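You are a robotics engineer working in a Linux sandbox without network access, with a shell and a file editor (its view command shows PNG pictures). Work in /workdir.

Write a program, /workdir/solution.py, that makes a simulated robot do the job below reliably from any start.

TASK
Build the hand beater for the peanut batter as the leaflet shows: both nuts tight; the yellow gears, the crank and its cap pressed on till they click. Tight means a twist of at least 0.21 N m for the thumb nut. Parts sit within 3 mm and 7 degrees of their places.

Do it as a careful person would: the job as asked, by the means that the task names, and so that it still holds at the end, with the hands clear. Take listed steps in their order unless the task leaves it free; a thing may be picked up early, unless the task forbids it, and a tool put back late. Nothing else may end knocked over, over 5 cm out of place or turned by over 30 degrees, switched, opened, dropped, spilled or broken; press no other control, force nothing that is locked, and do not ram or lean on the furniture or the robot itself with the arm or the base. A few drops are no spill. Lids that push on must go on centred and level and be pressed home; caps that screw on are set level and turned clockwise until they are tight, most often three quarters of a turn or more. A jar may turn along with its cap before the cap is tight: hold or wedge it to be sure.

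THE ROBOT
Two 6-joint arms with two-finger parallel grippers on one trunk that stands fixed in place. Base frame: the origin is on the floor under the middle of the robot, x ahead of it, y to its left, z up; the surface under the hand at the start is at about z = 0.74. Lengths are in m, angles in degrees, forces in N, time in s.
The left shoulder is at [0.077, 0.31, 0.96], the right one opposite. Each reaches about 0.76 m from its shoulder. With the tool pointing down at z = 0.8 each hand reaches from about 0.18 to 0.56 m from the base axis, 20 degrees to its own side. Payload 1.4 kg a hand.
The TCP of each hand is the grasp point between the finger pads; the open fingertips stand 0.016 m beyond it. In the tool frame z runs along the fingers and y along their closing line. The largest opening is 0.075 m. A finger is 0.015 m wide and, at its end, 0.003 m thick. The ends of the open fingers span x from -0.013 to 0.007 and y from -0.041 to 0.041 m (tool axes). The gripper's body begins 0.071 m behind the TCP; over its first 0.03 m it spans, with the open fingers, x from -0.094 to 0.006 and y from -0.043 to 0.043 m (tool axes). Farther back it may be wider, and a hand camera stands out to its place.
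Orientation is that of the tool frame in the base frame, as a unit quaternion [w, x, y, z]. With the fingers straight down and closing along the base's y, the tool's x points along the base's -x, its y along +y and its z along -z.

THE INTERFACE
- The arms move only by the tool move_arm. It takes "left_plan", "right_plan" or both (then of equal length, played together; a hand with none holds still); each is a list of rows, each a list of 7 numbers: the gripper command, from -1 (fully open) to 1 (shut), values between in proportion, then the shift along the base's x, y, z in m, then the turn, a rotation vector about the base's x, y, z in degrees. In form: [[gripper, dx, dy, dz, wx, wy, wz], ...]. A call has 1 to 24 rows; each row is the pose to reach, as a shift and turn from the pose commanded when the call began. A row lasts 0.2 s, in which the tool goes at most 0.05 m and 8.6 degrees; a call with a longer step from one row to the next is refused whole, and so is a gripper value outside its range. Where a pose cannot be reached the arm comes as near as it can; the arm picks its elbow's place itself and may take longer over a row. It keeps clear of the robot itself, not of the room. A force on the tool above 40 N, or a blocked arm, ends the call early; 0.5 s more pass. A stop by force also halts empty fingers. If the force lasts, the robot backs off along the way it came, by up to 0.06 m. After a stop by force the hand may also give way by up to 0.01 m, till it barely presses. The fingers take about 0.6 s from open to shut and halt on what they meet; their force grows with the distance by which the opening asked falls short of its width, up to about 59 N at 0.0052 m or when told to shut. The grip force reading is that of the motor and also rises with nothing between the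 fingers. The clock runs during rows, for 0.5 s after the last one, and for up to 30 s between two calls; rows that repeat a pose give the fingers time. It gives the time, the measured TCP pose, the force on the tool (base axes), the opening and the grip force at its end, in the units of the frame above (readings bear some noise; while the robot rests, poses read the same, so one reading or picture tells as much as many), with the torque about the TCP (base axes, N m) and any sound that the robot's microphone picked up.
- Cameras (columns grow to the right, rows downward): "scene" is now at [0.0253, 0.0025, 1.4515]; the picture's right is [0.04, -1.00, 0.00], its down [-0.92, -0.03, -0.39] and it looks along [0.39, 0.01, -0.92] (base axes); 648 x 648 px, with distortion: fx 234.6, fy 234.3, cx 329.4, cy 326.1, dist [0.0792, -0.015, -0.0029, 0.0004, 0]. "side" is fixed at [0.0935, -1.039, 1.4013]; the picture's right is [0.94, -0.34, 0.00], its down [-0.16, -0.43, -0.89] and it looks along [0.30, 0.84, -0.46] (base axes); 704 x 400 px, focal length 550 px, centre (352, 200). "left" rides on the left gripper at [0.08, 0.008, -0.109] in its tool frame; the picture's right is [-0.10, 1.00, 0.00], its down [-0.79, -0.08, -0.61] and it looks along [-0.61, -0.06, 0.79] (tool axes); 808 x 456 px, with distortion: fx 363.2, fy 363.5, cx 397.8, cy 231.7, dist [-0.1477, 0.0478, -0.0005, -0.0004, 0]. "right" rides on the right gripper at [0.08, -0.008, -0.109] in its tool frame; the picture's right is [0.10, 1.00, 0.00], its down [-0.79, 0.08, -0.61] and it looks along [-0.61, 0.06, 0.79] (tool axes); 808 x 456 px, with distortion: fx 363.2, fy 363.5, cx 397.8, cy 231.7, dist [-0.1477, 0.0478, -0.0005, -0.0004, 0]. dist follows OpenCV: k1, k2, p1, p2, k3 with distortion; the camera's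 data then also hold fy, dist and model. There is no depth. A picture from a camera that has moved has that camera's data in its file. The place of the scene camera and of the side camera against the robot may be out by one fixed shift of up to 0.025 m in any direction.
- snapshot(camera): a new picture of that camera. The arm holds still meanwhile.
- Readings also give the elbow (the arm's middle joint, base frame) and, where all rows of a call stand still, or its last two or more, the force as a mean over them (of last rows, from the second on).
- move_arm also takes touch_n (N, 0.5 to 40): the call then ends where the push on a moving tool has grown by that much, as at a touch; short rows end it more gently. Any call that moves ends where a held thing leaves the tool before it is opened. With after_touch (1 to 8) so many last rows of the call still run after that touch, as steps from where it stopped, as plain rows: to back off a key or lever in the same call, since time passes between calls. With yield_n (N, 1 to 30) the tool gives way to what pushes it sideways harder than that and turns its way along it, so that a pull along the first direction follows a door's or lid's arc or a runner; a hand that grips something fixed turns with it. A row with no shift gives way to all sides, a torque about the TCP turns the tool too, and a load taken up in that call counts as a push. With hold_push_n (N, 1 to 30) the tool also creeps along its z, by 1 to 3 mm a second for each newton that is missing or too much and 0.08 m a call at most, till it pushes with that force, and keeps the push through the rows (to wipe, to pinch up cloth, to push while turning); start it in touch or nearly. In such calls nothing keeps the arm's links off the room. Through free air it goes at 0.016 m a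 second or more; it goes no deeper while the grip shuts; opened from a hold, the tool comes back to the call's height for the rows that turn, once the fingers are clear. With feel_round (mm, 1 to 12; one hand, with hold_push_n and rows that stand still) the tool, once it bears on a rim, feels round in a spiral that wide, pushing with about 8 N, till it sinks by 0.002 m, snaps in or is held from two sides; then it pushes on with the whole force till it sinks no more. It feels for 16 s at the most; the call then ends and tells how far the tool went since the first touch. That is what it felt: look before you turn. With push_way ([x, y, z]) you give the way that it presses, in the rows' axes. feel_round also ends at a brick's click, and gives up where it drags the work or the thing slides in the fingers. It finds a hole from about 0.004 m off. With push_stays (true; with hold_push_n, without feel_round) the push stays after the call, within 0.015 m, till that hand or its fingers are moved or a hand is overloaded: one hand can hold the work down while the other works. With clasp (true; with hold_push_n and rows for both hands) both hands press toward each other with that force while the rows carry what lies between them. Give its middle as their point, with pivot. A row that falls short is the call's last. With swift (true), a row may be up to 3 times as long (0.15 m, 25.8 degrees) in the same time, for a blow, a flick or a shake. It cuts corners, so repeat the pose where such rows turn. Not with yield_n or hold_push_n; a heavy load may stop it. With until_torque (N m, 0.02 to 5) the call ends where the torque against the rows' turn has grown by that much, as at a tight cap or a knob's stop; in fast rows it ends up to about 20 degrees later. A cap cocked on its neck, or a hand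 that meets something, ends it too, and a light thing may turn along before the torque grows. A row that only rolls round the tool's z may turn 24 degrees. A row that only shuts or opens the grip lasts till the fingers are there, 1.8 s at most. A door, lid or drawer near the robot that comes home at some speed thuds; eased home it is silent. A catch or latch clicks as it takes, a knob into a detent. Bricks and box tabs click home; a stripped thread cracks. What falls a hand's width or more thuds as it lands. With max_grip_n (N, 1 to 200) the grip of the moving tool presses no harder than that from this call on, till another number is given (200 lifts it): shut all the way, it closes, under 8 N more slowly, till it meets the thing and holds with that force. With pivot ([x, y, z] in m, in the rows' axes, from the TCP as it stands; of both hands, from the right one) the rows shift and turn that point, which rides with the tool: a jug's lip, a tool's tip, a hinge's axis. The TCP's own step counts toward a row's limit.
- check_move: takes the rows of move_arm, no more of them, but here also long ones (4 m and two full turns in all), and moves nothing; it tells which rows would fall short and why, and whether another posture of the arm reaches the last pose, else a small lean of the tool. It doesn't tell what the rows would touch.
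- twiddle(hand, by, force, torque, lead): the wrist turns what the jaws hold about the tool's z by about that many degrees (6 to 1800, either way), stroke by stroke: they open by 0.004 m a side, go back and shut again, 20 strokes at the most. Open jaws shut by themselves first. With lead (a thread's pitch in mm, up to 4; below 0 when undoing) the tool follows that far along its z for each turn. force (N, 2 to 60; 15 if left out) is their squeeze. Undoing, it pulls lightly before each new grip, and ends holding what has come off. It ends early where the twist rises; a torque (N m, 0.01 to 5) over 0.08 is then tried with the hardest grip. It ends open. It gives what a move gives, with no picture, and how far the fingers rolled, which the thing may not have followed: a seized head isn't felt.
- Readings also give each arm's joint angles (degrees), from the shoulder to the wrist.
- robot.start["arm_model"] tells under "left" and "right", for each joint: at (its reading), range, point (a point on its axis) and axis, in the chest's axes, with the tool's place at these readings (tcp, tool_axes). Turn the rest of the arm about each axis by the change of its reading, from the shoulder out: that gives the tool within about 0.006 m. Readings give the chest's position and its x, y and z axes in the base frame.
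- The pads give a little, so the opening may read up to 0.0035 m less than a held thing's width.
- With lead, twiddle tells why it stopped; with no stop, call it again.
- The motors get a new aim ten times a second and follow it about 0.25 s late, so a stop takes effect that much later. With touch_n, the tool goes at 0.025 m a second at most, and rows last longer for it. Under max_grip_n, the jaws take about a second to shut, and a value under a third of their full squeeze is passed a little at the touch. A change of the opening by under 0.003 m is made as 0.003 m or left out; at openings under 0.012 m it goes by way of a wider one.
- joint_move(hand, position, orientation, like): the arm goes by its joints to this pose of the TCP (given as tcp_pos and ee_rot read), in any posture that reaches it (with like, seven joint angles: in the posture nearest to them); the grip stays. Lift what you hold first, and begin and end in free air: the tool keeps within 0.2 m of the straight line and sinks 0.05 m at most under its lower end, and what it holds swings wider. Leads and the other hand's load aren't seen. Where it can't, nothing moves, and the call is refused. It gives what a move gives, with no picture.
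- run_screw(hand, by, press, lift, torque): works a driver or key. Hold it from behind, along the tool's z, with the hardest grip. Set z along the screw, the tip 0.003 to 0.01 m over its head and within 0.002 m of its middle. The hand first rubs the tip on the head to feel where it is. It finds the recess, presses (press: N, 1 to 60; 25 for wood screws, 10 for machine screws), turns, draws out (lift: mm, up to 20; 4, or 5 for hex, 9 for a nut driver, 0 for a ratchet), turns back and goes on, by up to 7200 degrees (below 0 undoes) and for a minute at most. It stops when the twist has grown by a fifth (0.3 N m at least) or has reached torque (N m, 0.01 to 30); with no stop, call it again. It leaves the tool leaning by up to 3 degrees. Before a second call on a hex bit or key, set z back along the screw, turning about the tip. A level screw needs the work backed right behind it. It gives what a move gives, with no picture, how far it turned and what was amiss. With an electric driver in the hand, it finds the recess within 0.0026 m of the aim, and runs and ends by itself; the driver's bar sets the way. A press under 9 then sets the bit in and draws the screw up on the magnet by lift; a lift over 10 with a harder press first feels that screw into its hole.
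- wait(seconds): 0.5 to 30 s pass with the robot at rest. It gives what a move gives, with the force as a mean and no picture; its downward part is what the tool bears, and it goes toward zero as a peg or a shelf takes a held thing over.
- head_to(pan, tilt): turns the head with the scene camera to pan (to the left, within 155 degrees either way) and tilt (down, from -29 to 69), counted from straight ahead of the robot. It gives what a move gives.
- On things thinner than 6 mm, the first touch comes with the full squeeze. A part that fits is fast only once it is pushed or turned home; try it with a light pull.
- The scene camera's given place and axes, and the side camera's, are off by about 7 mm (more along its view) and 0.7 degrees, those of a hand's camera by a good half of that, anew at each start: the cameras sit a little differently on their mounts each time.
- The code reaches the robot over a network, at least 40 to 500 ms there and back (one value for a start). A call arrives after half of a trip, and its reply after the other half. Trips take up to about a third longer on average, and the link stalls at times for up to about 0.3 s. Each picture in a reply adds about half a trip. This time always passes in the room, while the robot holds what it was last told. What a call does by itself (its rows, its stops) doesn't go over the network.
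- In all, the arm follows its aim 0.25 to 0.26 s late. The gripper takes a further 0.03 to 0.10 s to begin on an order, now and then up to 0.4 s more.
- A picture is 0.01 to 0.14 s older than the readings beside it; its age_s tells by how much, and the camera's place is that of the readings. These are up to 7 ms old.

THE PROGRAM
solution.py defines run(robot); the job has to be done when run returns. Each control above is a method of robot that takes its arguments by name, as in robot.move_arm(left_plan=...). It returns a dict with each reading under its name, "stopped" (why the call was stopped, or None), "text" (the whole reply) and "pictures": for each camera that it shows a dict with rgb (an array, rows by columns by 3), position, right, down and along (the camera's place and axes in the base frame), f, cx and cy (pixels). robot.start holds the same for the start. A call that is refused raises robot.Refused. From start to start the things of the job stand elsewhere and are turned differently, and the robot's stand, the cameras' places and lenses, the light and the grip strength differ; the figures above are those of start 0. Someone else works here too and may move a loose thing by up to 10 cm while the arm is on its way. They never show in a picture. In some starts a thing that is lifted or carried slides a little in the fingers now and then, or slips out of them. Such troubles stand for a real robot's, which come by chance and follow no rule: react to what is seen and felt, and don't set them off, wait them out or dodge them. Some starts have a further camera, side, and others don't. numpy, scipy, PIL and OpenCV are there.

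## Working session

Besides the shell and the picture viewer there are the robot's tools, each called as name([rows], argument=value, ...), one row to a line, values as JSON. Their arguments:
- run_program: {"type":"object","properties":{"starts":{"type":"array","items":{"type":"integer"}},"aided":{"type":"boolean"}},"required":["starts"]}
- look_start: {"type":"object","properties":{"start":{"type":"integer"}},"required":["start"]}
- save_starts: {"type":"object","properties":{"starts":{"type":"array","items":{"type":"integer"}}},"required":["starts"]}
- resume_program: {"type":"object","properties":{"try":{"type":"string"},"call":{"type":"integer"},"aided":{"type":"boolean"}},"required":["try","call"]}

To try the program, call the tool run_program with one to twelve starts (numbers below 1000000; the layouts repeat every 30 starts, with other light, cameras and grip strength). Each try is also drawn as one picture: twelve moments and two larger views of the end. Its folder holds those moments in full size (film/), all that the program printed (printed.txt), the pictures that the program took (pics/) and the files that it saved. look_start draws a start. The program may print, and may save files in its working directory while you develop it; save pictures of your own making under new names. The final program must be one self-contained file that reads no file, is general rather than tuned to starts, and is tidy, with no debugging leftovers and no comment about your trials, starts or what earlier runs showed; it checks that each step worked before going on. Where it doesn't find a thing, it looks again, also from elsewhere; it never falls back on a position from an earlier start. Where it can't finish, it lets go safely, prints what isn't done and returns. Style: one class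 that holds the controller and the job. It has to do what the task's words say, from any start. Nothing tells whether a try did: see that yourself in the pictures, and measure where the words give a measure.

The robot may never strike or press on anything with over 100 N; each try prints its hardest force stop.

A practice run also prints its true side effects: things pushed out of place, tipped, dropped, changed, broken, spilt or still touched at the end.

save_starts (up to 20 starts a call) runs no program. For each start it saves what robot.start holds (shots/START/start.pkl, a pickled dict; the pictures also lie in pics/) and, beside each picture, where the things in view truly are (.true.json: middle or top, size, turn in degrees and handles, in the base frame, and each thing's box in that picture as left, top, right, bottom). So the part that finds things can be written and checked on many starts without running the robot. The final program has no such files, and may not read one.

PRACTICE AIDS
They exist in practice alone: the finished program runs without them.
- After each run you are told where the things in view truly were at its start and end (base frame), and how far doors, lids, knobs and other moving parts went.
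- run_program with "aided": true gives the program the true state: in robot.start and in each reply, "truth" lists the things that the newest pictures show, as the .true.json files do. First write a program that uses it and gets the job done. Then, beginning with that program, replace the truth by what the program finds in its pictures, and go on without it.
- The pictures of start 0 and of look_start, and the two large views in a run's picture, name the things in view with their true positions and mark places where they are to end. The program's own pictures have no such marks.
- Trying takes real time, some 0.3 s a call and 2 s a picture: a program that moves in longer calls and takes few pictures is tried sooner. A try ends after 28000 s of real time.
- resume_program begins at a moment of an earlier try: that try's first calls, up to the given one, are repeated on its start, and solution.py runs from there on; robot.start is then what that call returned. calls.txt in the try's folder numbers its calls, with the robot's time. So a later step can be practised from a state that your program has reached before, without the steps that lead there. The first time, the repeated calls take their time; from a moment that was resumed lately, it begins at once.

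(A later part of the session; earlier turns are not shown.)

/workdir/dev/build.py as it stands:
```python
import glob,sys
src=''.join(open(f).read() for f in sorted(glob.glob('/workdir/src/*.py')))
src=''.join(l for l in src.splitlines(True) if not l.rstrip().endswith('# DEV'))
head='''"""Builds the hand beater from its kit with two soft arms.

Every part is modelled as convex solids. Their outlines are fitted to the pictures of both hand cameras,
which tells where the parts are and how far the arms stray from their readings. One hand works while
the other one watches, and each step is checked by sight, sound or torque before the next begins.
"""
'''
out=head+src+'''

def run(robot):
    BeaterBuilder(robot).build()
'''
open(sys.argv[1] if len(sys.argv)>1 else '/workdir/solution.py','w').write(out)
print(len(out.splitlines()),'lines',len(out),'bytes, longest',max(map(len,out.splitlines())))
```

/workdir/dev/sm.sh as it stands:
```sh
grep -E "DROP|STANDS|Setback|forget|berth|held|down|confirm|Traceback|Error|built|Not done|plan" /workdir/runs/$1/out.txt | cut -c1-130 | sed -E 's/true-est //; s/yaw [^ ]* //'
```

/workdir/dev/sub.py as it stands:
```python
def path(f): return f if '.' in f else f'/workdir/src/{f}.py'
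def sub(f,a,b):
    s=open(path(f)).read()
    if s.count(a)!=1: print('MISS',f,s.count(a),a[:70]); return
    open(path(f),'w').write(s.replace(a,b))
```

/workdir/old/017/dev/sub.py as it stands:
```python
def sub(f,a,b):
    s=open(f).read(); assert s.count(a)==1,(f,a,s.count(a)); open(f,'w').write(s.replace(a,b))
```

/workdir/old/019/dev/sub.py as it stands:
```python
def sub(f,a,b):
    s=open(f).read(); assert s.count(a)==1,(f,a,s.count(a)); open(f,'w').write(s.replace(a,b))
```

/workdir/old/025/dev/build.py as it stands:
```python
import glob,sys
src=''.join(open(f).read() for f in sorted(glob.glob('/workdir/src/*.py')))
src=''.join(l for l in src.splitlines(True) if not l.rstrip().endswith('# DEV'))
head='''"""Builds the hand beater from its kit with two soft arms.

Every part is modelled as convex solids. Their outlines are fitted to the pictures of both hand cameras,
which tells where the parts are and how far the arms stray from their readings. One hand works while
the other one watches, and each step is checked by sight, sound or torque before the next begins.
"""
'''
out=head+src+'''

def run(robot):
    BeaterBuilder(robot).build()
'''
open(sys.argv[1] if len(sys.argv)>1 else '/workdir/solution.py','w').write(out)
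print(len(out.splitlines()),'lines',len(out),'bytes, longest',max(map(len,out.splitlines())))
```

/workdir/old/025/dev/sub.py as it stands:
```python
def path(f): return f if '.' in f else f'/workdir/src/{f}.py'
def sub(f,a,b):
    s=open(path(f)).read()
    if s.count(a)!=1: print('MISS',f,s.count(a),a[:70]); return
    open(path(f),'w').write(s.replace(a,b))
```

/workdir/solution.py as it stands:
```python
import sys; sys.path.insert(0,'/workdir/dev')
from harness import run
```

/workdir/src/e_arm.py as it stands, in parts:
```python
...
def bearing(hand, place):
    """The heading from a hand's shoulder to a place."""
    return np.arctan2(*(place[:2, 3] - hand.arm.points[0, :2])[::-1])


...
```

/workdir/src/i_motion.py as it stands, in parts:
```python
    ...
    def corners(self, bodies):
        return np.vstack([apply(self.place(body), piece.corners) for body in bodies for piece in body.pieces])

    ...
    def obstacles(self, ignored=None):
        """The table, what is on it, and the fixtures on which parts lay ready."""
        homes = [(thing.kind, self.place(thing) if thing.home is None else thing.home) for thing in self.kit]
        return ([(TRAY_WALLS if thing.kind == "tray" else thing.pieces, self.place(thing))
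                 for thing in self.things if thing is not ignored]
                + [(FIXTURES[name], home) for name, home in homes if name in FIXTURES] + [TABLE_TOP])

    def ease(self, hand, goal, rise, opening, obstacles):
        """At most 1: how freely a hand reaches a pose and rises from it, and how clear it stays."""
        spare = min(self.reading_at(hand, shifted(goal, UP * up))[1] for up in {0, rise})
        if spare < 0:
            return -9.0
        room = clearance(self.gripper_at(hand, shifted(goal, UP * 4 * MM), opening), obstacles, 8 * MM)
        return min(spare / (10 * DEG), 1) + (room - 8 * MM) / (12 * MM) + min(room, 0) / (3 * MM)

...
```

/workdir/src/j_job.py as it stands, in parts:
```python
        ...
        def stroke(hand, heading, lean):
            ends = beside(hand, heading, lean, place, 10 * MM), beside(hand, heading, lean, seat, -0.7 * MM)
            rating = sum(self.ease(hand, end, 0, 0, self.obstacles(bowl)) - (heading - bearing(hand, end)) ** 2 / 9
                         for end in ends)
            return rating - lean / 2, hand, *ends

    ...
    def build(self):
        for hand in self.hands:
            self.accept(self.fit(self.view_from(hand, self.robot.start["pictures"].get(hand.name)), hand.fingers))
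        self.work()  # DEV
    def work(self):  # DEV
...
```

run_program(starts=[210,211,212,213,214,215,216,217,218,219], aided=true)

```text
start 210: the program ran to its end; ended at 1354 s after 599 calls; force stops 0; side effects: beat nut1 on the floor; picture: runs/033_start210/film.png
truly, at the start (base frame, m): beater stand middle [0.506, 0.018, 0.808], turned -82.0 degrees; beater bowl middle [0.412, 0.319, 0.778], turned -89.0 degrees; gear deck middle [0.608, -0.248, 0.771], turned -91.0 degrees; spacer sleeve middle [0.508, 0.215, 0.781], turned -89.0 degrees; beater whisk middle [0.598, 0.281, 0.795], turned -89.0 degrees; spacer sleeve middle [0.448, 0.215, 0.781], turned -89.0 degrees; beater whisk middle [0.598, 0.216, 0.795], turned -89.0 degrees; large gear middle [0.465, -0.182, 0.778], turned -91.0 degrees; gear bridge middle [0.533, -0.247, 0.767], turned -91.0 degrees; small gear middle [0.391, -0.171, 0.758], turned -91.0 degrees; thumb nut middle [0.389, -0.311, 0.755], turned -91.0 degrees; small gear middle [0.39, -0.241, 0.758], turned -91.0 degrees; thumb nut middle [0.388, -0.371, 0.755], turned -91.0 degrees; beater crank middle [0.464, -0.29, 0.767], turned -91.0 degrees; hub cap middle [0.463, -0.372, 0.755], turned -91.0 degrees; whisk tray middle [0.487, 0.315, 0.778], turned -89.0 degrees
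truly, at the end (base frame, m): beater stand middle [0.506, 0.019, 0.808], turned -82.0 degrees; beater bowl middle [0.506, 0.018, 0.782], turned -132.0 degrees; gear deck middle [0.506, 0.018, 0.831], turned -82.0 degrees; spacer sleeve middle [0.494, 0.098, 0.785], turned -148.0 degrees; beater whisk middle [0.501, 0.055, 0.805], turned -108.0 degrees; spacer sleeve middle [0.517, -0.06, 0.785], turned -134.0 degrees; beater whisk middle [0.511, -0.019, 0.805], turned -106.0 degrees; large gear middle [0.506, 0.018, 0.856], turned -85.0 degrees; gear bridge middle [0.506, 0.018, 0.845], turned -82.0 degrees; small gear middle [0.511, -0.019, 0.846], turned -78.0 degrees; thumb nut middle [0.494, 0.098, 0.871], turned -65.0 degrees; small gear middle [0.501, 0.055, 0.846], turned -45.0 degrees; thumb nut middle [0.533, 0.223, 0.007], turned -59.0 degrees; beater crank middle [0.464, -0.29, 0.767], turned -91.0 degrees; hub cap middle [0.463, -0.372, 0.755], turned -91.0 degrees; whisk tray middle [0.486, 0.315, 0.778], turned -90.0 degrees
real 2599 cpu 617 calls 599 pics 219

start 211: the program ran to its end; ended at 1454 s after 682 calls; force stops 0; side effects: none; picture: runs/033_start211/film.png
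truly, at the start (base frame, m): beater stand middle [0.474, 0.078, 0.808], turned -85.0 degrees; beater bowl middle [0.371, 0.372, 0.778], turned -88.0 degrees; gear deck middle [0.555, -0.19, 0.771], turned -90.0 degrees; spacer sleeve middle [0.469, 0.27, 0.781], turned -88.0 degrees; beater whisk middle [0.557, 0.338, 0.795], turned -88.0 degrees; spacer sleeve middle [0.409, 0.268, 0.781], turned -88.0 degrees; beater whisk middle [0.559, 0.273, 0.795], turned -88.0 degrees; large gear middle [0.412, -0.125, 0.778], turned -90.0 degrees; gear bridge middle [0.48, -0.19, 0.767], turned -90.0 degrees; small gear middle [0.337, -0.115, 0.758], turned -90.0 degrees; thumb nut middle [0.337, -0.255, 0.755], turned -90.0 degrees; small gear middle [0.337, -0.185, 0.758], turned -90.0 degrees; thumb nut middle [0.337, -0.315, 0.755], turned -90.0 degrees; beater crank middle [0.412, -0.233, 0.767], turned -90.0 degrees; hub cap middle [0.412, -0.315, 0.755], turned -90.0 degrees; whisk tray middle [0.446, 0.37, 0.778], turned -88.0 degrees
truly, at the end (base frame, m): beater stand middle [0.475, 0.078, 0.808], turned -86.0 degrees; beater bowl middle [0.475, 0.081, 0.783], turned -67.0 degrees; gear deck middle [0.474, 0.079, 0.831], turned -86.0 degrees; spacer sleeve middle [0.469, 0.158, 0.785], turned -77.0 degrees; beater whisk middle [0.471, 0.047, 0.811], turned -120.0 degrees; spacer sleeve middle [0.481, -0.002, 0.785], turned -149.0 degrees; beater whisk middle [0.472, 0.116, 0.805], turned -177.0 degrees; large gear middle [0.412, -0.125, 0.778], turned -90.0 degrees; gear bridge middle [0.482, -0.189, 0.767], turned -89.0 degrees; small gear middle [0.45, -0.311, 0.758], turned 60.0 degrees; thumb nut middle [0.337, -0.255, 0.755], turned -90.0 degrees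; small gear middle [0.472, 0.116, 0.846], turned -145.0 degrees; thumb nut middle [0.337, -0.315, 0.755], turned -90.0 degrees; beater crank middle [0.412, -0.233, 0.767], turned -90.0 degrees; hub cap middle [0.412, -0.315, 0.755], turned -90.0 degrees; whisk tray middle [0.445, 0.37, 0.778], turned -88.0 degrees
real 2874 cpu 561 calls 682 pics 232

start 212: the program ran to its end; ended at 1517 s after 697 calls; force stops 0; side effects: none; picture: runs/033_start212/film.png
truly, at the start (base frame, m): beater stand middle [0.488, 0.082, 0.808], turned -95.0 degrees; beater bowl middle [0.418, 0.376, 0.778], turned -88.0 degrees; gear deck middle [0.607, -0.192, 0.771], turned -90.0 degrees; spacer sleeve middle [0.515, 0.274, 0.781], turned -88.0 degrees; beater whisk middle [0.604, 0.341, 0.795], turned -88.0 degrees; spacer sleeve middle [0.455, 0.272, 0.781], turned -88.0 degrees; beater whisk middle [0.605, 0.276, 0.795], turned -88.0 degrees; large gear middle [0.464, -0.126, 0.778], turned -90.0 degrees; gear bridge middle [0.532, -0.192, 0.767], turned -90.0 degrees; small gear middle [0.389, -0.116, 0.758], turned -90.0 degrees; thumb nut middle [0.388, -0.256, 0.755], turned -90.0 degrees; small gear middle [0.389, -0.186, 0.758], turned -90.0 degrees; thumb nut middle [0.388, -0.316, 0.755], turned -90.0 degrees; beater crank middle [0.463, -0.235, 0.767], turned -90.0 degrees; hub cap middle [0.463, -0.316, 0.755], turned -90.0 degrees; whisk tray middle [0.493, 0.373, 0.778], turned -88.0 degrees
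truly, at the end (base frame, m): beater stand middle [0.488, 0.082, 0.808], turned -95.0 degrees; beater bowl middle [0.488, 0.081, 0.782], turned -133.0 degrees; gear deck middle [0.487, 0.082, 0.831], turned -95.0 degrees; spacer sleeve middle [0.495, 0.161, 0.785], turned -106.0 degrees; beater whisk middle [0.483, 0.044, 0.805], turned -124.0 degrees; spacer sleeve middle [0.48, 0.002, 0.785], turned -148.0 degrees; beater whisk middle [0.491, 0.12, 0.805], turned -122.0 degrees; large gear middle [0.487, 0.081, 0.857], turned -78.0 degrees; gear bridge middle [0.488, 0.081, 0.845], turned -95.0 degrees; small gear middle [0.483, 0.044, 0.846], turned -65.0 degrees; thumb nut middle [0.48, 0.002, 0.871], turned -79.0 degrees; small gear middle [0.491, 0.12, 0.846], turned -65.0 degrees; thumb nut middle [0.495, 0.161, 0.871], turned -27.0 degrees; beater crank middle [0.485, 0.058, 0.894], turned -96.0 degrees; hub cap middle [0.487, 0.081, 0.9], turned -46.0 degrees; whisk tray middle [0.492, 0.373, 0.778], turned -89.0 degrees
real 2888 cpu 353 calls 697 pics 200

start 213: the program ran to its end; ended at 1814 s after 797 calls; force stops 0; side effects: none; picture: runs/033_start213/film.png
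truly, at the start (base frame, m): beater stand middle [0.459, 0.072, 0.808], turned -91.0 degrees; beater bowl middle [0.376, 0.357, 0.778], turned -90.0 degrees; gear deck middle [0.56, -0.198, 0.771], turned -90.0 degrees; spacer sleeve middle [0.471, 0.253, 0.781], turned -90.0 degrees; beater whisk middle [0.561, 0.318, 0.795], turned -90.0 degrees; spacer sleeve middle [0.411, 0.252, 0.781], turned -90.0 degrees; beater whisk middle [0.561, 0.253, 0.795], turned -90.0 degrees; large gear middle [0.417, -0.134, 0.778], turned -90.0 degrees; gear bridge middle [0.485, -0.198, 0.767], turned -90.0 degrees; small gear middle [0.342, -0.124, 0.758], turned -90.0 degrees; thumb nut middle [0.343, -0.264, 0.755], turned -90.0 degrees; small gear middle [0.342, -0.194, 0.758], turned -90.0 degrees; thumb nut middle [0.343, -0.324, 0.755], turned -90.0 degrees; beater crank middle [0.418, -0.242, 0.767], turned -90.0 degrees; hub cap middle [0.418, -0.324, 0.755], turned -90.0 degrees; whisk tray middle [0.451, 0.353, 0.778], turned -90.0 degrees
truly, at the end (base frame, m): beater stand middle [0.459, 0.072, 0.808], turned -91.0 degrees; beater bowl middle [0.459, 0.071, 0.782], turned -132.0 degrees; gear deck middle [0.459, 0.071, 0.831], turned -91.0 degrees; spacer sleeve middle [0.461, 0.151, 0.785], turned -155.0 degrees; beater whisk middle [0.46, 0.109, 0.805], turned 24.0 degrees; spacer sleeve middle [0.457, -0.008, 0.785], turned -165.0 degrees; beater whisk middle [0.457, 0.034, 0.805], turned -121.0 degrees; large gear middle [0.459, 0.071, 0.857], turned -74.0 degrees; gear bridge middle [0.459, 0.071, 0.845], turned 89.0 degrees; small gear middle [0.46, 0.109, 0.846], turned -61.0 degrees; thumb nut middle [0.46, 0.152, 0.871], turned -73.0 degrees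; small gear middle [0.457, 0.034, 0.846], turned -59.0 degrees; thumb nut middle [0.458, -0.008, 0.871], turned -91.0 degrees; beater crank middle [0.458, 0.047, 0.894], turned -92.0 degrees; hub cap middle [0.459, 0.07, 0.901], turned -45.0 degrees; whisk tray middle [0.451, 0.353, 0.778], turned -90.0 degrees
real 3215 cpu 502 calls 797 pics 241

start 214: the program ran to its end; ended at 1615 s after 789 calls; force stops 0; side effects: none; picture: runs/033_start214/film.png
truly, at the start (base frame, m): beater stand middle [0.463, 0.064, 0.808], turned -81.0 degrees; beater bowl middle [0.366, 0.388, 0.778], turned -93.0 degrees; gear deck middle [0.561, -0.197, 0.771], turned -90.0 degrees; spacer sleeve middle [0.456, 0.279, 0.781], turned -93.0 degrees; beater whisk middle [0.549, 0.34, 0.795], turned -93.0 degrees; spacer sleeve middle [0.396, 0.282, 0.781], turned -93.0 degrees; beater whisk middle [0.545, 0.275, 0.795], turned -93.0 degrees; large gear middle [0.418, -0.132, 0.778], turned -90.0 degrees; gear bridge middle [0.486, -0.197, 0.767], turned -90.0 degrees; small gear middle [0.343, -0.122, 0.758], turned -90.0 degrees; thumb nut middle [0.343, -0.262, 0.755], turned -90.0 degrees; small gear middle [0.343, -0.192, 0.758], turned -90.0 degrees; thumb nut middle [0.343, -0.322, 0.755], turned -90.0 degrees; beater crank middle [0.418, -0.241, 0.767], turned -90.0 degrees; hub cap middle [0.418, -0.322, 0.755], turned -90.0 degrees; whisk tray middle [0.44, 0.38, 0.778], turned -93.0 degrees
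truly, at the end (base frame, m): beater stand middle [0.462, 0.063, 0.808], turned -81.0 degrees; beater bowl middle [0.463, 0.064, 0.782], turned -122.0 degrees; gear deck middle [0.461, 0.063, 0.831], turned -82.0 degrees; spacer sleeve middle [0.45, 0.142, 0.785], turned -167.0 degrees; beater whisk middle [0.457, 0.101, 0.805], turned -106.0 degrees; spacer sleeve middle [0.474, -0.016, 0.785], turned -150.0 degrees; beater whisk middle [0.467, 0.026, 0.805], turned -133.0 degrees; large gear middle [0.462, 0.063, 0.857], turned -85.0 degrees; gear bridge middle [0.462, 0.063, 0.845], turned -82.0 degrees; small gear middle [0.467, 0.026, 0.846], turned -77.0 degrees; thumb nut middle [0.45, 0.143, 0.871], turned -65.0 degrees; small gear middle [0.457, 0.101, 0.846], turned -51.0 degrees; thumb nut middle [0.474, -0.016, 0.871], turned 143.0 degrees; beater crank middle [0.466, 0.039, 0.894], turned -81.0 degrees; hub cap middle [0.462, 0.062, 0.901], turned -45.0 degrees; whisk tray middle [0.439, 0.38, 0.778], turned -93.0 degrees
real 3026 cpu 466 calls 789 pics 257

start 215: the program ran to its end; ended at 1411 s after 744 calls; force stops 0; side effects: none; picture: runs/033_start215/film.png
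truly, at the start (base frame, m): beater stand middle [0.498, 0.076, 0.808], turned -94.0 degrees; beater bowl middle [0.424, 0.391, 0.778], turned -89.0 degrees; gear deck middle [0.604, -0.206, 0.771], turned -93.0 degrees; spacer sleeve middle [0.521, 0.288, 0.781], turned -89.0 degrees; beater whisk middle [0.61, 0.355, 0.795], turned -89.0 degrees; spacer sleeve middle [0.461, 0.287, 0.781], turned -89.0 degrees; beater whisk middle [0.611, 0.29, 0.795], turned -89.0 degrees; large gear middle [0.465, -0.133, 0.778], turned -93.0 degrees; gear bridge middle [0.529, -0.202, 0.767], turned -93.0 degrees; small gear middle [0.391, -0.118, 0.758], turned -93.0 degrees; thumb nut middle [0.383, -0.258, 0.755], turned -93.0 degrees; small gear middle [0.387, -0.188, 0.758], turned -93.0 degrees; thumb nut middle [0.379, -0.318, 0.755], turned -93.0 degrees; beater crank middle [0.459, -0.241, 0.767], turned -93.0 degrees; hub cap middle [0.454, -0.322, 0.755], turned -93.0 degrees; gear tray middle [0.495, -0.22, 0.749], turned -93.0 degrees
truly, at the end (base frame, m): beater stand middle [0.497, 0.075, 0.808], turned -95.0 degrees; beater bowl middle [0.499, 0.076, 0.782], turned -134.0 degrees; gear deck middle [0.498, 0.075, 0.831], turned -95.0 degrees; spacer sleeve middle [0.505, 0.155, 0.785], turned -105.0 degrees; beater whisk middle [0.494, 0.038, 0.805], turned -115.0 degrees; spacer sleeve middle [0.49, -0.004, 0.785], turned -166.0 degrees; beater whisk middle [0.501, 0.112, 0.805], turned -103.0 degrees; large gear middle [0.498, 0.075, 0.857], turned -77.0 degrees; gear bridge middle [0.498, 0.075, 0.845], turned -95.0 degrees; small gear middle [0.501, 0.112, 0.846], turned -62.0 degrees; thumb nut middle [0.49, -0.004, 0.871], turned -88.0 degrees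; small gear middle [0.494, 0.038, 0.846], turned -61.0 degrees; thumb nut middle [0.505, 0.155, 0.871], turned -72.0 degrees; beater crank middle [0.496, 0.051, 0.894], turned -94.0 degrees; hub cap middle [0.498, 0.074, 0.901], turned -33.0 degrees; gear tray middle [0.495, -0.22, 0.749], turned -93.0 degrees
real 2840 cpu 376 calls 744 pics 216

start 216: the program ran to its end; ended at 2008 s after 895 calls; force stops 0; side effects: none; picture: runs/033_start216/film.png
truly, at the start (base frame, m): beater stand middle [0.46, 0.094, 0.808], turned -84.0 degrees; beater bowl middle [0.372, 0.365, 0.778], turned -90.0 degrees; gear deck middle [0.555, -0.19, 0.771], turned -90.0 degrees; spacer sleeve middle [0.467, 0.26, 0.781], turned -90.0 degrees; beater whisk middle [0.557, 0.325, 0.795], turned -90.0 degrees; spacer sleeve middle [0.407, 0.26, 0.781], turned -90.0 degrees; beater whisk middle [0.557, 0.26, 0.795], turned -90.0 degrees; large gear middle [0.412, -0.125, 0.778], turned -90.0 degrees; gear bridge middle [0.48, -0.19, 0.767], turned -90.0 degrees; small gear middle [0.337, -0.115, 0.758], turned -90.0 degrees; thumb nut middle [0.337, -0.255, 0.755], turned -90.0 degrees; small gear middle [0.337, -0.185, 0.758], turned -90.0 degrees; thumb nut middle [0.337, -0.315, 0.755], turned -90.0 degrees; beater crank middle [0.412, -0.233, 0.767], turned -90.0 degrees; hub cap middle [0.412, -0.315, 0.755], turned -90.0 degrees; gear tray middle [0.447, -0.21, 0.749], turned -90.0 degrees
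truly, at the end (base frame, m): beater stand middle [0.459, 0.094, 0.808], turned -84.0 degrees; beater bowl middle [0.459, 0.095, 0.782], turned -119.0 degrees; gear deck middle [0.459, 0.094, 0.831], turned -84.0 degrees; spacer sleeve middle [0.451, 0.174, 0.785], turned -165.0 degrees; beater whisk middle [0.462, 0.057, 0.805], turned 153.0 degrees; spacer sleeve middle [0.467, 0.015, 0.785], turned -165.0 degrees; beater whisk middle [0.455, 0.132, 0.805], turned -109.0 degrees; large gear middle [0.459, 0.093, 0.857], turned -87.0 degrees; gear bridge middle [0.46, 0.093, 0.845], turned 96.0 degrees; small gear middle [0.455, 0.132, 0.846], turned -85.0 degrees; thumb nut middle [0.467, 0.014, 0.871], turned -91.0 degrees; small gear middle [0.462, 0.057, 0.846], turned -54.0 degrees; thumb nut middle [0.451, 0.174, 0.871], turned -23.0 degrees; beater crank middle [0.461, 0.07, 0.894], turned -85.0 degrees; hub cap middle [0.46, 0.093, 0.901], turned -46.0 degrees; whisk tray middle [0.447, 0.36, 0.778], turned -90.0 degrees
real 3449 cpu 654 calls 895 pics 302

start 217: the program ran to its end; ended at 1531 s after 717 calls; force stops 0; side effects: none; picture: runs/033_start217/film.png
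truly, at the start (base frame, m): beater stand middle [0.486, 0.039, 0.808], turned -91.0 degrees; beater bowl middle [0.423, 0.344, 0.778], turned -93.0 degrees; gear deck middle [0.603, -0.261, 0.771], turned -94.0 degrees; spacer sleeve middle [0.513, 0.234, 0.781], turned -93.0 degrees; beater whisk middle [0.606, 0.295, 0.795], turned -93.0 degrees; spacer sleeve middle [0.453, 0.237, 0.781], turned -93.0 degrees; beater whisk middle [0.603, 0.23, 0.795], turned -93.0 degrees; large gear middle [0.465, -0.186, 0.778], turned -94.0 degrees; gear bridge middle [0.528, -0.256, 0.767], turned -94.0 degrees; small gear middle [0.391, -0.171, 0.758], turned -94.0 degrees; thumb nut middle [0.381, -0.311, 0.755], turned -94.0 degrees; small gear middle [0.386, -0.241, 0.758], turned -94.0 degrees; thumb nut middle [0.377, -0.371, 0.755], turned -94.0 degrees; beater crank middle [0.458, -0.294, 0.767], turned -94.0 degrees; hub cap middle [0.452, -0.376, 0.755], turned -94.0 degrees; whisk tray middle [0.498, 0.335, 0.778], turned -93.0 degrees
truly, at the end (base frame, m): beater stand middle [0.486, 0.039, 0.808], turned -91.0 degrees; beater bowl middle [0.486, 0.039, 0.782], turned -121.0 degrees; gear deck middle [0.486, 0.039, 0.831], turned -91.0 degrees; spacer sleeve middle [0.484, -0.041, 0.785], turned -141.0 degrees; beater whisk middle [0.487, 0.078, 0.805], turned -123.0 degrees; spacer sleeve middle [0.487, 0.119, 0.785], turned -143.0 degrees; beater whisk middle [0.485, 0.001, 0.805], turned -123.0 degrees; large gear middle [0.486, 0.039, 0.857], turned -72.0 degrees; gear bridge middle [0.486, 0.038, 0.845], turned -91.0 degrees; small gear middle [0.487, 0.078, 0.846], turned -61.0 degrees; thumb nut middle [0.487, 0.119, 0.871], turned -67.0 degrees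; small gear middle [0.485, 0.001, 0.846], turned -92.0 degrees; thumb nut middle [0.484, -0.041, 0.871], turned -36.0 degrees; beater crank middle [0.485, 0.015, 0.894], turned -91.0 degrees; hub cap middle [0.486, 0.038, 0.9], turned -34.0 degrees; gear tray middle [0.494, -0.274, 0.749], turned -94.0 degrees
real 2877 cpu 384 calls 717 pics 217

start 218: the program ran to its end; ended at 1479 s after 689 calls; force stops 0; side effects: none; picture: runs/033_start218/film.png
truly, at the start (base frame, m): beater stand middle [0.467, 0.077, 0.808], turned -83.0 degrees; beater bowl middle [0.369, 0.346, 0.778], turned -90.0 degrees; gear deck middle [0.558, -0.201, 0.771], turned -92.0 degrees; spacer sleeve middle [0.464, 0.24, 0.781], turned -90.0 degrees; beater whisk middle [0.554, 0.305, 0.795], turned -90.0 degrees; spacer sleeve middle [0.404, 0.241, 0.781], turned -90.0 degrees; beater whisk middle [0.554, 0.24, 0.795], turned -90.0 degrees; large gear middle [0.417, -0.132, 0.778], turned -92.0 degrees; gear bridge middle [0.483, -0.199, 0.767], turned -92.0 degrees; small gear middle [0.342, -0.12, 0.758], turned -92.0 degrees; thumb nut middle [0.339, -0.26, 0.755], turned -92.0 degrees; small gear middle [0.34, -0.19, 0.758], turned -92.0 degrees; thumb nut middle [0.337, -0.32, 0.755], turned -92.0 degrees; beater crank middle [0.414, -0.241, 0.767], turned -92.0 degrees; hub cap middle [0.412, -0.322, 0.755], turned -92.0 degrees; whisk tray middle [0.444, 0.341, 0.778], turned -90.0 degrees
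truly, at the end (base frame, m): beater stand middle [0.466, 0.077, 0.808], turned -83.0 degrees; beater bowl middle [0.466, 0.077, 0.782], turned -119.0 degrees; gear deck middle [0.466, 0.077, 0.831], turned -84.0 degrees; spacer sleeve middle [0.475, -0.002, 0.785], turned -151.0 degrees; beater whisk middle [0.47, 0.04, 0.805], turned -122.0 degrees; spacer sleeve middle [0.457, 0.157, 0.785], turned -165.0 degrees; beater whisk middle [0.463, 0.115, 0.805], turned -103.0 degrees; large gear middle [0.466, 0.077, 0.857], turned -44.0 degrees; gear bridge middle [0.467, 0.077, 0.845], turned -84.0 degrees; small gear middle [0.47, 0.04, 0.846], turned -83.0 degrees; thumb nut middle [0.475, -0.002, 0.871], turned -80.0 degrees; small gear middle [0.463, 0.115, 0.846], turned -53.0 degrees; thumb nut middle [0.457, 0.157, 0.871], turned -68.0 degrees; beater crank middle [0.469, 0.053, 0.894], turned -82.0 degrees; hub cap middle [0.466, 0.076, 0.901], turned -47.0 degrees; whisk tray middle [0.444, 0.341, 0.778], turned -90.0 degrees
real 2829 cpu 396 calls 689 pics 209

start 219: the program ran to its end; ended at 1487 s after 765 calls; force stops 0; side effects: none; picture: runs/033_start219/film.png
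truly, at the start (base frame, m): beater stand middle [0.504, 0.038, 0.808], turned -81.0 degrees; beater bowl middle [0.422, 0.315, 0.778], turned -90.0 degrees; gear deck middle [0.605, -0.24, 0.771], turned -90.0 degrees; spacer sleeve middle [0.517, 0.21, 0.781], turned -90.0 degrees; beater whisk middle [0.607, 0.275, 0.795], turned -90.0 degrees; spacer sleeve middle [0.457, 0.21, 0.781], turned -90.0 degrees; beater whisk middle [0.607, 0.21, 0.795], turned -90.0 degrees; large gear middle [0.462, -0.175, 0.778], turned -90.0 degrees; gear bridge middle [0.53, -0.24, 0.767], turned -90.0 degrees; small gear middle [0.387, -0.165, 0.758], turned -90.0 degrees; thumb nut middle [0.387, -0.305, 0.755], turned -90.0 degrees; small gear middle [0.387, -0.235, 0.758], turned -90.0 degrees; thumb nut middle [0.387, -0.365, 0.755], turned -90.0 degrees; beater crank middle [0.462, -0.283, 0.767], turned -90.0 degrees; hub cap middle [0.462, -0.365, 0.755], turned -90.0 degrees; gear tray middle [0.497, -0.26, 0.749], turned -90.0 degrees
truly, at the end (base frame, m): beater stand middle [0.503, 0.037, 0.808], turned -81.0 degrees; beater bowl middle [0.503, 0.037, 0.782], turned -122.0 degrees; gear deck middle [0.503, 0.036, 0.831], turned -81.0 degrees; spacer sleeve middle [0.491, 0.116, 0.785], turned -150.0 degrees; beater whisk middle [0.509, -0.001, 0.805], turned -136.0 degrees; spacer sleeve middle [0.516, -0.042, 0.785], turned -134.0 degrees; beater whisk middle [0.497, 0.074, 0.805], turned -92.0 degrees; large gear middle [0.504, 0.036, 0.857], turned -84.0 degrees; gear bridge middle [0.504, 0.037, 0.845], turned 99.0 degrees; small gear middle [0.509, -0.001, 0.846], turned -81.0 degrees; thumb nut middle [0.49, 0.116, 0.871], turned -71.0 degrees;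 small gear middle [0.497, 0.074, 0.846], turned -51.0 degrees; thumb nut middle [0.516, -0.042, 0.871], turned -90.0 degrees; beater crank middle [0.508, 0.013, 0.894], turned -81.0 degrees; hub cap middle [0.504, 0.035, 0.901], turned -54.0 degrees; gear tray middle [0.497, -0.26, 0.749], turned -90.0 degrees
real 2957 cpu 442 calls 765 pics 232
```

```bash
cd /workdir; grep -E "DROP|Setback|Not done|built" runs/033_start21*/out.txt | cut -c10-170
```

```text
start210/out.txt:== DROP bowl 5 [0.41 0.29 0.91]
start210/out.txt:Setback: the bowl is not in the fingers
start210/out.txt:== DROP whisk 4 [0.57 0.24 0.97]
start210/out.txt:Setback: the whisk is not in the fingers
start210/out.txt:== DROP nut 6 [ 0.39 -0.33  0.92]
start210/out.txt:Setback: the nut is not in the fingers
start210/out.txt:Setback: the nut is nowhere to be seen
start210/out.txt:Setback: the nut is nowhere to be seen
start210/out.txt:Setback: the nut is nowhere to be seen
start210/out.txt:Not done: fit a nut, fit a crank, fit a cap
start211/out.txt:== DROP sleeve 6 [0.46 0.26 0.91]
start211/out.txt:Setback: the sleeve is not in the fingers
start211/out.txt:== DROP yellow gear 3 [0.46 0.11 0.83]
start211/out.txt:Setback: out of place: yellow gear
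start211/out.txt:Setback: the right hand does not get to its place
start211/out.txt:Setback: the yellow gear does not go on
start211/out.txt:Setback: the yellow gear does not go on
start211/out.txt:Setback: the yellow gear does not go on
start211/out.txt:Setback: out of place: bowl, whisk
start211/out.txt:Setback: out of place: bowl
start211/out.txt:Setback: there is no room to push the bowl
start211/out.txt:Setback: there is no room to push the bowl
start211/out.txt:Setback: there is no room to push the bowl
start211/out.txt:Setback: there is no room to push the bowl
start211/out.txt:Setback: there is no room to push the bowl
start211/out.txt:Setback: there is no room to push the bowl
start211/out.txt:Setback: there is no room to push the bowl
start211/out.txt:Setback: there is no room to push the bowl
start211/out.txt:Setback: there is no room to push the bowl
start211/out.txt:Setback: there is no room to push the bowl
start211/out.txt:Setback: there is no room to push the bowl
start211/out.txt:Not done: centre the bowl, fit a whisk, fit a yellow gear, fit a blue gear, fit a bridge, fit a nut, fit a nut, fit a crank, fit a cap
start212/out.txt:== DROP deck 3 [ 0.59 -0.2   0.88]
start212/out.txt:Setback: the deck is not in the fingers
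start212/out.txt:== DROP blue gear 5 [ 0.46 -0.11  0.91]
start212/out.txt:Setback: the blue gear is not in the fingers
start212/out.txt:== DROP cap 6 [ 0.46 -0.26  0.94]
start212/out.txt:Setback: the cap is not in the fingers
start212/out.txt:The beater is built.
start213/out.txt:== DROP bowl 4 [0.38 0.36 0.91]
start213/out.txt:Setback: the bowl is not in the fingers
start213/out.txt:== DROP whisk 5 [0.54 0.24 0.97]
start213/out.txt:Setback: the whisk is not in the fingers
start213/out.txt:== DROP bridge 3 [ 0.49 -0.2   0.89]
start213/out.txt:Setback: the bridge is not in the fingers
start213/out.txt:Setback: the bridge is no longer where it was seen
start213/out.txt:The beater is built.
start214/out.txt:== DROP sleeve 4 [0.46 0.28 0.91]
start214/out.txt:Setback: the sleeve is not in the fingers
start214/out.txt:== DROP yellow gear 6 [0.46 0.1  0.83]
start214/out.txt:Setback: the nut is no longer where it was seen
start214/out.txt:== DROP nut 3 [ 0.37 -0.25  0.89]
start214/out.txt:Setback: the nut is not in the fingers
start214/out.txt:The beater is built.
start215/out.txt:== DROP deck 6 [ 0.59 -0.15  0.91]
start215/out.txt:Setback: the deck is not in the fingers
start215/out.txt:Setback: the yellow gear is no longer where it was seen
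start215/out.txt:== DROP blue gear 6 [ 0.47 -0.08  0.91]
start215/out.txt:Setback: the blue gear is not in the fingers
start215/out.txt:== DROP crank 3 [ 0.46 -0.21  0.89]
start215/out.txt:Setback: the crank is not in the fingers
start215/out.txt:The beater is built.
start216/out.txt:Setback: the deck is no longer where it was seen
start216/out.txt:== DROP whisk 3 [0.55 0.31 0.97]
start216/out.txt:Setback: the whisk is not in the fingers
start216/out.txt:Setback: out of place: whisk
start216/out.txt:Setback: the whisk is no longer where it was seen
start216/out.txt:== DROP bridge 5 [ 0.48 -0.16  0.92]
start216/out.txt:Setback: the bridge is not in the fingers
start216/out.txt:== DROP cap 4 [ 0.42 -0.31  0.94]
start216/out.txt:Setback: the cap is not in the fingers
start216/out.txt:The beater is built.
start217/out.txt:== DROP bowl 6 [0.43 0.28 0.91]
start217/out.txt:Setback: the bowl is not in the fingers
start217/out.txt:Setback: the bowl is not in the fingers
start217/out.txt:== DROP yellow gear 5 [ 0.4  -0.22  0.91]
start217/out.txt:Setback: the yellow gear is not in the fingers
start217/out.txt:== DROP nut 5 [ 0.38 -0.35  0.91]
start217/out.txt:Setback: the nut is not in the fingers
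start217/out.txt:The beater is built.
start218/out.txt:== DROP sleeve 6 [0.43 0.2  0.91]
start218/out.txt:Setback: the sleeve is not in the fingers
start218/out.txt:== DROP blue gear 5 [ 0.43 -0.11  0.91]
start218/out.txt:Setback: the blue gear is not in the fingers
start218/out.txt:== DROP crank 5 [ 0.42 -0.19  0.92]
start218/out.txt:Setback: the crank is not in the fingers
start218/out.txt:The beater is built.
start219/out.txt:== DROP deck 3 [ 0.61 -0.24  0.88]
start219/out.txt:Setback: the deck is not in the fingers
start219/out.txt:== DROP bridge 5 [ 0.53 -0.21  0.92]
start219/out.txt:Setback: the bridge is not in the fingers
start219/out.txt:== DROP cap 5 [ 0.47 -0.34  0.94]
start219/out.txt:Setback: the cap is not in the fingers
start219/out.txt:The beater is built.
```

```bash
cd /workdir; bash dev/sm.sh 033_start211 | tail -70
```

```text
  >217 confirm 0.49 [1.6 -4.2 -0.2] tilt 0 z [12 98] 
  >219 confirm 0.47 [1.4 -3.9 -0.2] tilt 0 z [12 98] 
  >222 held whisk [0.9 -0.2 -0.1 0.9 1.7 -0.4] [0.9 -3.4 0.3] tilt 1 z [82 170] 
  >232 down whisk [0.3 -0.8 -0.5 -0.2 -0.1 -0.1] 
   plan yellow gear right 1.38 [35.  0. 30. 34.]
  >255 confirm 0.55 [-0.9 -0.6 -0.1] tilt 0 z [8 28] 
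  >257 confirm 0.51 [-1.1 -0.8 -0.1] tilt 0 z [8 28] 
  >259 confirm 0.44 [-1.1 -0.7 -0.1] tilt 0 z [8 28] 
  >262 held yellow gear [-0.3 0.1 -0.1 -0.5 0.1 -0.1] [-1.1 -0.6 0.0] tilt 0 z [30 50] 
  >274 down yellow gear [-1.7 0.4 0.4 0.0 0.0 0.3] 
== DROP yellow gear 3 [0.46 0.11 0.83]
  > forget yellow gear [1.5 -2.3 36.5] tilt 2 z [133 154] 
Setback: out of place: yellow gear
   plan yellow gear right 1.39 [35.  0. 30. 34.]
  >287 confirm 0.56 [-0.7 -0.2 -0.2] tilt 0 z [8 28] 
  >289 confirm 0.53 [-0.7 -0.4 -0.2] tilt 0 z [8 28] 
  >291 confirm 0.46 [-0.8 -0.6 -0.2] tilt 0 z [8 28] 
  >294 held yellow gear [1.3 0.1 -0.3 -0.3 1.4 -0.0] [-1.5 -0.2 -0.5] tilt 1 z [30 51] 
Setback: the right hand does not get to its place
   berth (array([ 0.45, -0.31,  0.74]), 0, -51)
  >333 down yellow gear [1.7 0.4 2.8 0.2 -0.3 -0.2] 
  > forget yellow gear [-1.3 0.2 0.8] tilt 0 z [8 28] 
   plan yellow gear right 0.72 [35.  0.  0. 25.]
  >350 confirm 0.57 [-2.2 -1.1 1.3] tilt 0 z [8 28] 
  >352 confirm 0.49 [-2.4 -1.1 1.0] tilt 0 z [8 28] 
  >354 confirm 0.43 [-2.3 -1.2 0.7] tilt 0 z [8 28] 
  >357 held yellow gear [0.4 0.1 -1.0 -0.2 1.1 -0.1] [-1.9 -0.7 0.7] tilt 1 z [26 47] 
  > forget yellow gear [-1.2 -3.3 -5.3] tilt 0 z [96 116] 
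Setback: the yellow gear does not go on
   berth (array([ 0.45, -0.31,  0.74]), 0, -52)
  >435 down yellow gear [2.3 -0.0 2.6 -0.0 -0.5 0.1] 
  > forget yellow gear [-1.1 0.2 1.0] tilt 0 z [8 28] 
   plan yellow gear right 1.39 [35.  0.  0. 44.]
  >452 confirm 0.54 [-2.2 -1.0 1.1] tilt 0 z [8 28] 
  >454 confirm 0.50 [-2.6 -1.0 0.9] tilt 0 z [8 28] 
  >457 confirm 0.39 [-2.4 -1.0 0.5] tilt 0 z [8 28] 
  >460 held yellow gear [-0.1 0.1 -0.6 0.0 1.2 -0.0] [-1.5 -0.4 -0.2] tilt 1 z [26 47] 
Setback: the yellow gear does not go on
   berth (array([ 0.45, -0.31,  0.74]), 0, -51)
  >527 down yellow gear [1.1 0.2 2.7 -0.3 -0.3 0.2] 
  > forget yellow gear [-2.1 1.1 0.9] tilt 0 z [8 28] 
   plan yellow gear right 1.02 [35.  0.  0. 59.]
  >545 confirm 0.53 [-1.7 -1.0 0.9] tilt 0 z [8 28] 
  >547 confirm 0.53 [-2.1 -1.0 0.8] tilt 0 z [8 28] 
  >551 confirm 0.42 [-1.9 -1.0 0.5] tilt 0 z [8 28] 
  >554 held yellow gear [0.5 0.1 -0.5 -0.3 1.0 -0.3] [-2.4 -0.7 0.3] tilt 1 z [28 48] 
Setback: the yellow gear does not go on
   berth (array([ 0.45, -0.31,  0.74]), 0, -37)
  >621 down yellow gear [3.1 -0.4 3.2 0.3 -0.7 0.1] 
  > forget yellow gear [-0.9 -0.1 0.4] tilt 0 z [8 28] 
   plan yellow gear right 1.36 [35.  0. 45. 32.]
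  >630 confirm 0.50 [-0.1 -1.1 -0.7] tilt 0 z [96 116] 
  >632 confirm 0.47 [-0.2 -1.2 -0.7] tilt 0 z [96 116] 
  >635 confirm 0.42 [-0.3 -1.2 -0.7] tilt 0 z [96 116] 
  >638 held yellow gear [0.7 0.3 -0.0 -0.8 1.9 0.0] [0.3 -1.7 -0.1] tilt 2 z [110 132] 
  >650 down yellow gear [-0.5 1.1 -0.2 0.6 0.2 0.4] 
Setback: out of place: bowl, whisk
Setback: out of place: bowl
Setback: there is no room to push the bowl
Setback: there is no room to push the bowl
Setback: there is no room to push the bowl
Setback: there is no room to push the bowl
Setback: there is no room to push the bowl
Setback: there is no room to push the bowl
Setback: there is no room to push the bowl
Setback: there is no room to push the bowl
Setback: there is no room to push the bowl
Setback: there is no room to push the bowl
Setback: there is no room to push the bowl
Not done: centre the bowl, fit a whisk, fit a yellow gear, fit a blue gear, fit a bridge, fit a nut, fit a nut, fit a crank, fit a
```

```bash
cd /workdir/dev; python - <<'E'
from sub import sub
sub('h_seeing','''        """A loose thing of this kind that was seen from two places; the highest and nearest first."""
        for _ in range(7):
            found = [thing for thing in self.things
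                     if thing.kind == name and thing.parent is None and thing.support > 0.2]
            if found and self.stand in self.things:
''','''        """A loose thing of this kind that was seen from two places; the highest and nearest first.
        Its twin is looked for as well, since it may have dropped into the seat."""
        for surveys in range(7):
            loose = [thing for thing in self.kit if thing.kind == name and thing.parent is None]
            found = [thing for thing in loose if thing in self.things and thing.support > 0.2]
            if found and self.stand in self.things and (len(found) == len(loose) or surveys > 1):
''')
sub('j_job','''        way = gap(place, seat)[:3] * [1, 1, 0] / norm(gap(place, seat)[:2])
        rim, _, height = bowl.pieces[0].corners.max(0)

        def beside(hand, heading, lean, place, room):
''','''        off = gap(place, seat)[:3] * [1, 1, 0] / norm(gap(place, seat)[:2])
        ways = [rot(UP * angle * DEG) @ off for angle in (0, -25, 25, -50, 50)]
        rim, _, height = bowl.pieces[0].corners.max(0)

        def beside(hand, way, heading, lean, place, room):
''')
sub('j_job','''        def stroke(hand, heading, lean):
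            ends = beside(hand, heading, lean, place, 10 * MM), beside(hand, heading, lean, seat, -0.7 * MM)
            rating = sum(self.ease(hand, end, 0, 0, self.obstacles(bowl)) - (heading - bearing(hand, end)) ** 2 / 9
                         for end in ends)
            return rating - lean / 2, hand, *ends

        rating, hand, begin, end = max((stroke(hand, -hand.side * heading, lean) for hand, heading, lean
                                        in product(self.hands, HEADINGS, LEANS)), key=lambda entry: entry[0])
''','''        def stroke(hand, way, inward, lean):
            heading = -hand.side * inward
            ends = [beside(hand, way, heading, lean, *end) for end in ((place, 10 * MM), (seat, -0.7 * MM))]
            rating = sum(self.ease(hand, end, 0, 0, self.obstacles(bowl)) - (heading - bearing(hand, end)) ** 2 / 9
                         for end in ends)
            return rating - lean / 2 - 2 * (1 - way @ off), hand, way, *ends

        strokes = [stroke(*choice) for choice in product(self.hands, ways, HEADINGS, LEANS)]
        rating, hand, way, begin, end = max(strokes, key=lambda entry: entry[0])
''')
E
cd ..; grep -nE "CK|shove|free" runs/033_start211/out.txt | tail -36 | cut -c1-170
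```

```text
410:== CK 8 call 253 clock 520.4 pics 106
459:  >284 free 0.04 yellow gear [-1.5 -0.1 -0.1 -0.0 -0.9 0.5] true-est [1.5 -2.3 36.5] yaw -83.0/-85 tilt 2 z [133 154] 
462:== CK setback call 285 clock 575.8 pics 116
501:== CK setback call 315 clock 616.4 pics 124
677:== CK setback call 421 clock 850.9 pics 154
843:== CK setback call 515 clock 1067.8 pics 182
1012:== CK setback call 606 clock 1284.1 pics 210
1081:  >653 free 0.48 yellow gear [0.6 1.1 0.0 0.1 -0.2 1.4] true-est [0.3 -1.3 -0.6] yaw -144.0/-84 tilt 0 z [96 116] 
1097:  >653 free 0.58 bowl [-26.5 8.7 4.0 0.8 2.6 2.6] true-est [0.2 -1.1 0.2] yaw -75.0/-120 tilt 2 z [14 80] 
1103:  >653 free 0.56 whisk [-1.5 1.4 5.6 12.5 16.0 -2.8] true-est [0.3 -0.4 -1.5] yaw -120.0/-119 tilt 20 z [23 119] 
1105:== CK setback call 654 clock 1385.1 pics 227
1106:   shove left -29.999999999999996 25.0 1.781791597937931 [-0.95  0.31  0.  ]
1134:  >667 free 0.60 bowl [0.4 3.4 0.1 0.2 0.3 0.3] true-est [0.1 -1.3 0.1] yaw -67.0/-122 tilt 1 z [12 74] 
1136:== CK setback call 668 clock 1410.8 pics 232
1138:   shove left -45.0 59.999999999999986 -3.5848580033342636 [0.12 0.99 0.  ]
1140:== CK setback call 670 clock 1415.4 pics 232
1141:   shove left -45.0 59.999999999999986 -3.5848580033342636 [0.12 0.99 0.  ]
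1143:== CK setback call 671 clock 1418.6 pics 232
1144:   shove left -45.0 59.999999999999986 -3.5848580033342636 [0.12 0.99 0.  ]
1146:== CK setback call 672 clock 1421.9 pics 232
1147:   shove left -45.0 59.999999999999986 -3.5848580033342636 [0.12 0.99 0.  ]
1149:== CK setback call 673 clock 1425.2 pics 232
1150:   shove left -45.0 59.999999999999986 -3.5848580033342636 [0.12 0.99 0.  ]
1152:== CK setback call 674 clock 1428.4 pics 232
1153:   shove left -45.0 59.999999999999986 -3.5848580033342636 [0.12 0.99 0.  ]
1155:== CK setback call 675 clock 1431.6 pics 232
1156:   shove left -45.0 59.999999999999986 -3.5848580033342636 [0.12 0.99 0.  ]
1158:== CK setback call 676 clock 1434.8 pics 232
1159:   shove left -45.0 59.999999999999986 -3.5848580033342636 [0.12 0.99 0.  ]
1161:== CK setback call 677 clock 1438.0 pics 232
1162:   shove left -45.0 59.999999999999986 -3.5848580033342636 [0.12 0.99 0.  ]
1164:== CK setback call 678 clock 1441.1 pics 232
1165:   shove left -45.0 59.999999999999986 -3.5848580033342636 [0.12 0.99 0.  ]
1167:== CK setback call 679 clock 1444.2 pics 232
1168:   shove left -45.0 59.999999999999986 -3.5848580033342636 [0.12 0.99 0.  ]
1170:== CK setback call 680 clock 1447.3 pics 232
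```

```bash
cd /workdir; cat > dev/exp.py <<'E'
from harness import *
def main(B): B.build() if B.robot.last["clock"]<1 else B.work()
E
grep -n "ways = " src/j_job.py; grep -n "twin" src/h_seeing.py
```

```text
228:        ways = [rot(UP * angle * DEG) @ off for angle in (0, -25, 25, -50, 50)]
168:        Its twin is looked for as well, since it may have dropped into the seat."""
```

resume_program(try="033_start211", call=668, aided=true)

```text
start 211: the program ran to its end; ended at 2472 s after 529 calls; force stops 0; side effects: none; picture: runs/034_start211/film.png
truly, at the start (base frame, m): beater stand middle [0.474, 0.078, 0.808], turned -85.0 degrees; beater bowl middle [0.371, 0.372, 0.778], turned -88.0 degrees; gear deck middle [0.555, -0.19, 0.771], turned -90.0 degrees; spacer sleeve middle [0.469, 0.27, 0.781], turned -88.0 degrees; beater whisk middle [0.557, 0.338, 0.795], turned -88.0 degrees; spacer sleeve middle [0.409, 0.268, 0.781], turned -88.0 degrees; beater whisk middle [0.559, 0.273, 0.795], turned -88.0 degrees; large gear middle [0.412, -0.125, 0.778], turned -90.0 degrees; gear bridge middle [0.48, -0.19, 0.767], turned -90.0 degrees; small gear middle [0.337, -0.115, 0.758], turned -90.0 degrees; thumb nut middle [0.337, -0.255, 0.755], turned -90.0 degrees; small gear middle [0.337, -0.185, 0.758], turned -90.0 degrees; thumb nut middle [0.337, -0.315, 0.755], turned -90.0 degrees; beater crank middle [0.412, -0.233, 0.767], turned -90.0 degrees; hub cap middle [0.412, -0.315, 0.755], turned -90.0 degrees; whisk tray middle [0.446, 0.37, 0.778], turned -88.0 degrees
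truly, at the end (base frame, m): beater stand middle [0.474, 0.078, 0.808], turned -86.0 degrees; beater bowl middle [0.475, 0.078, 0.782], turned -68.0 degrees; gear deck middle [0.474, 0.078, 0.831], turned -86.0 degrees; spacer sleeve middle [0.469, 0.158, 0.785], turned -77.0 degrees; beater whisk middle [0.476, 0.04, 0.805], turned -119.0 degrees; spacer sleeve middle [0.48, -0.002, 0.785], turned -149.0 degrees; beater whisk middle [0.471, 0.116, 0.805], turned -177.0 degrees; large gear middle [0.474, 0.077, 0.857], turned -66.0 degrees; gear bridge middle [0.474, 0.077, 0.845], turned -86.0 degrees; small gear middle [0.476, 0.04, 0.846], turned 94.0 degrees; thumb nut middle [0.468, 0.158, 0.871], turned -79.0 degrees; small gear middle [0.471, 0.116, 0.846], turned -145.0 degrees; thumb nut middle [0.48, -0.002, 0.871], turned -85.0 degrees; beater crank middle [0.476, 0.053, 0.894], turned -86.0 degrees; hub cap middle [0.474, 0.076, 0.901], turned -45.0 degrees; whisk tray middle [0.445, 0.37, 0.778], turned -88.0 degrees
real 1696 cpu 231 calls 1197 pics 131
```

```bash
cd /workdir; grep -E "shove|Setback|built|Not done" runs/034_start211/out.txt | cut -c1-150; python dev/build.py; python -m pyflakes solution.py 2>&1 | head; python -m py_compile solution.py && echo ok; grep -nE "DEV|truth|report|checkpoint|traceback|open\(|print\(" solution.py; awk 'length>120' solution.py; python - <<'E'
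import ast,re
s=open('/workdir/solution.py').read()
t=ast.parse(s)
names=[n.name for n in ast.walk(t) if isinstance(n,(ast.FunctionDef,ast.ClassDef))]+[x.id for n in t.body if isinstance(n,ast.Assign) for tg in n.targets for x in ast.walk(tg) if isinstance(x,ast.Name)]
print([n for n in names if len(re.findall(r'\b'+n+r'\b',s))<2])
E
tail -25 solution.py
```

```text
   shove left -14.999999999999998 25.0 1.0653720973671408 [0.84 0.55 0.  ]
Setback: out of place: bowl
   shove left -29.999999999999996 25.0 1.0663741770435624 [-0.8   0.61  0.  ]
Setback: out of place: bowl
   shove left -29.999999999999996 25.0 1.0667080580428518 [-0.83  0.56  0.  ]
Setback: out of place: bowl
   shove left -29.999999999999996 25.0 1.0667190741692807 [-0.83  0.56  0.  ]
Setback: out of place: bowl
   shove left -105.0 25.00000000000003 1.0271723572785216 [0.63 0.77 0.  ]
Setback: out of place: bowl
   shove left -59.99999999999999 25.0 1.6791890192651677 [0.89 0.45 0.  ]
Setback: out of place: bowl
   shove left -45.0 25.0 1.7445700726840576 [0.93 0.36 0.  ]
The beater is built.
1517 lines 80756 bytes, longest 119
python3.13: No module named pyflakes
ok
1497:            print("Setback:", trouble)
1513:        print("Not done: " + ", ".join(left) if left else "The beater is built.")
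['run', '__init__']
        try:
            for step in steps:
                step()
        except (RuntimeError, ValueError, LookupError, self.robot.Refused) as trouble:
            print("Setback:", trouble)
            self.patience -= 6 if isinstance(trouble, LookupError) else 1
            return False
        return True

    def build(self):
        for hand in self.hands:
            self.accept(self.fit(self.view_from(hand, self.robot.start["pictures"].get(hand.name)), hand.fingers))
        while self.chores() and self.patience > 0:
            self.attempt(self.free_hands, self.chores()[0][1])
        for _ in range(3):
            if self.attempt(self.free_hands):
                break
        for hand in self.hands:
            self.attempt(partial(self.park, hand))
        left = [words for words, _ in self.chores()]
        print("Not done: " + ", ".join(left) if left else "The beater is built.")


def run(robot):
    BeaterBuilder(robot).build()
```

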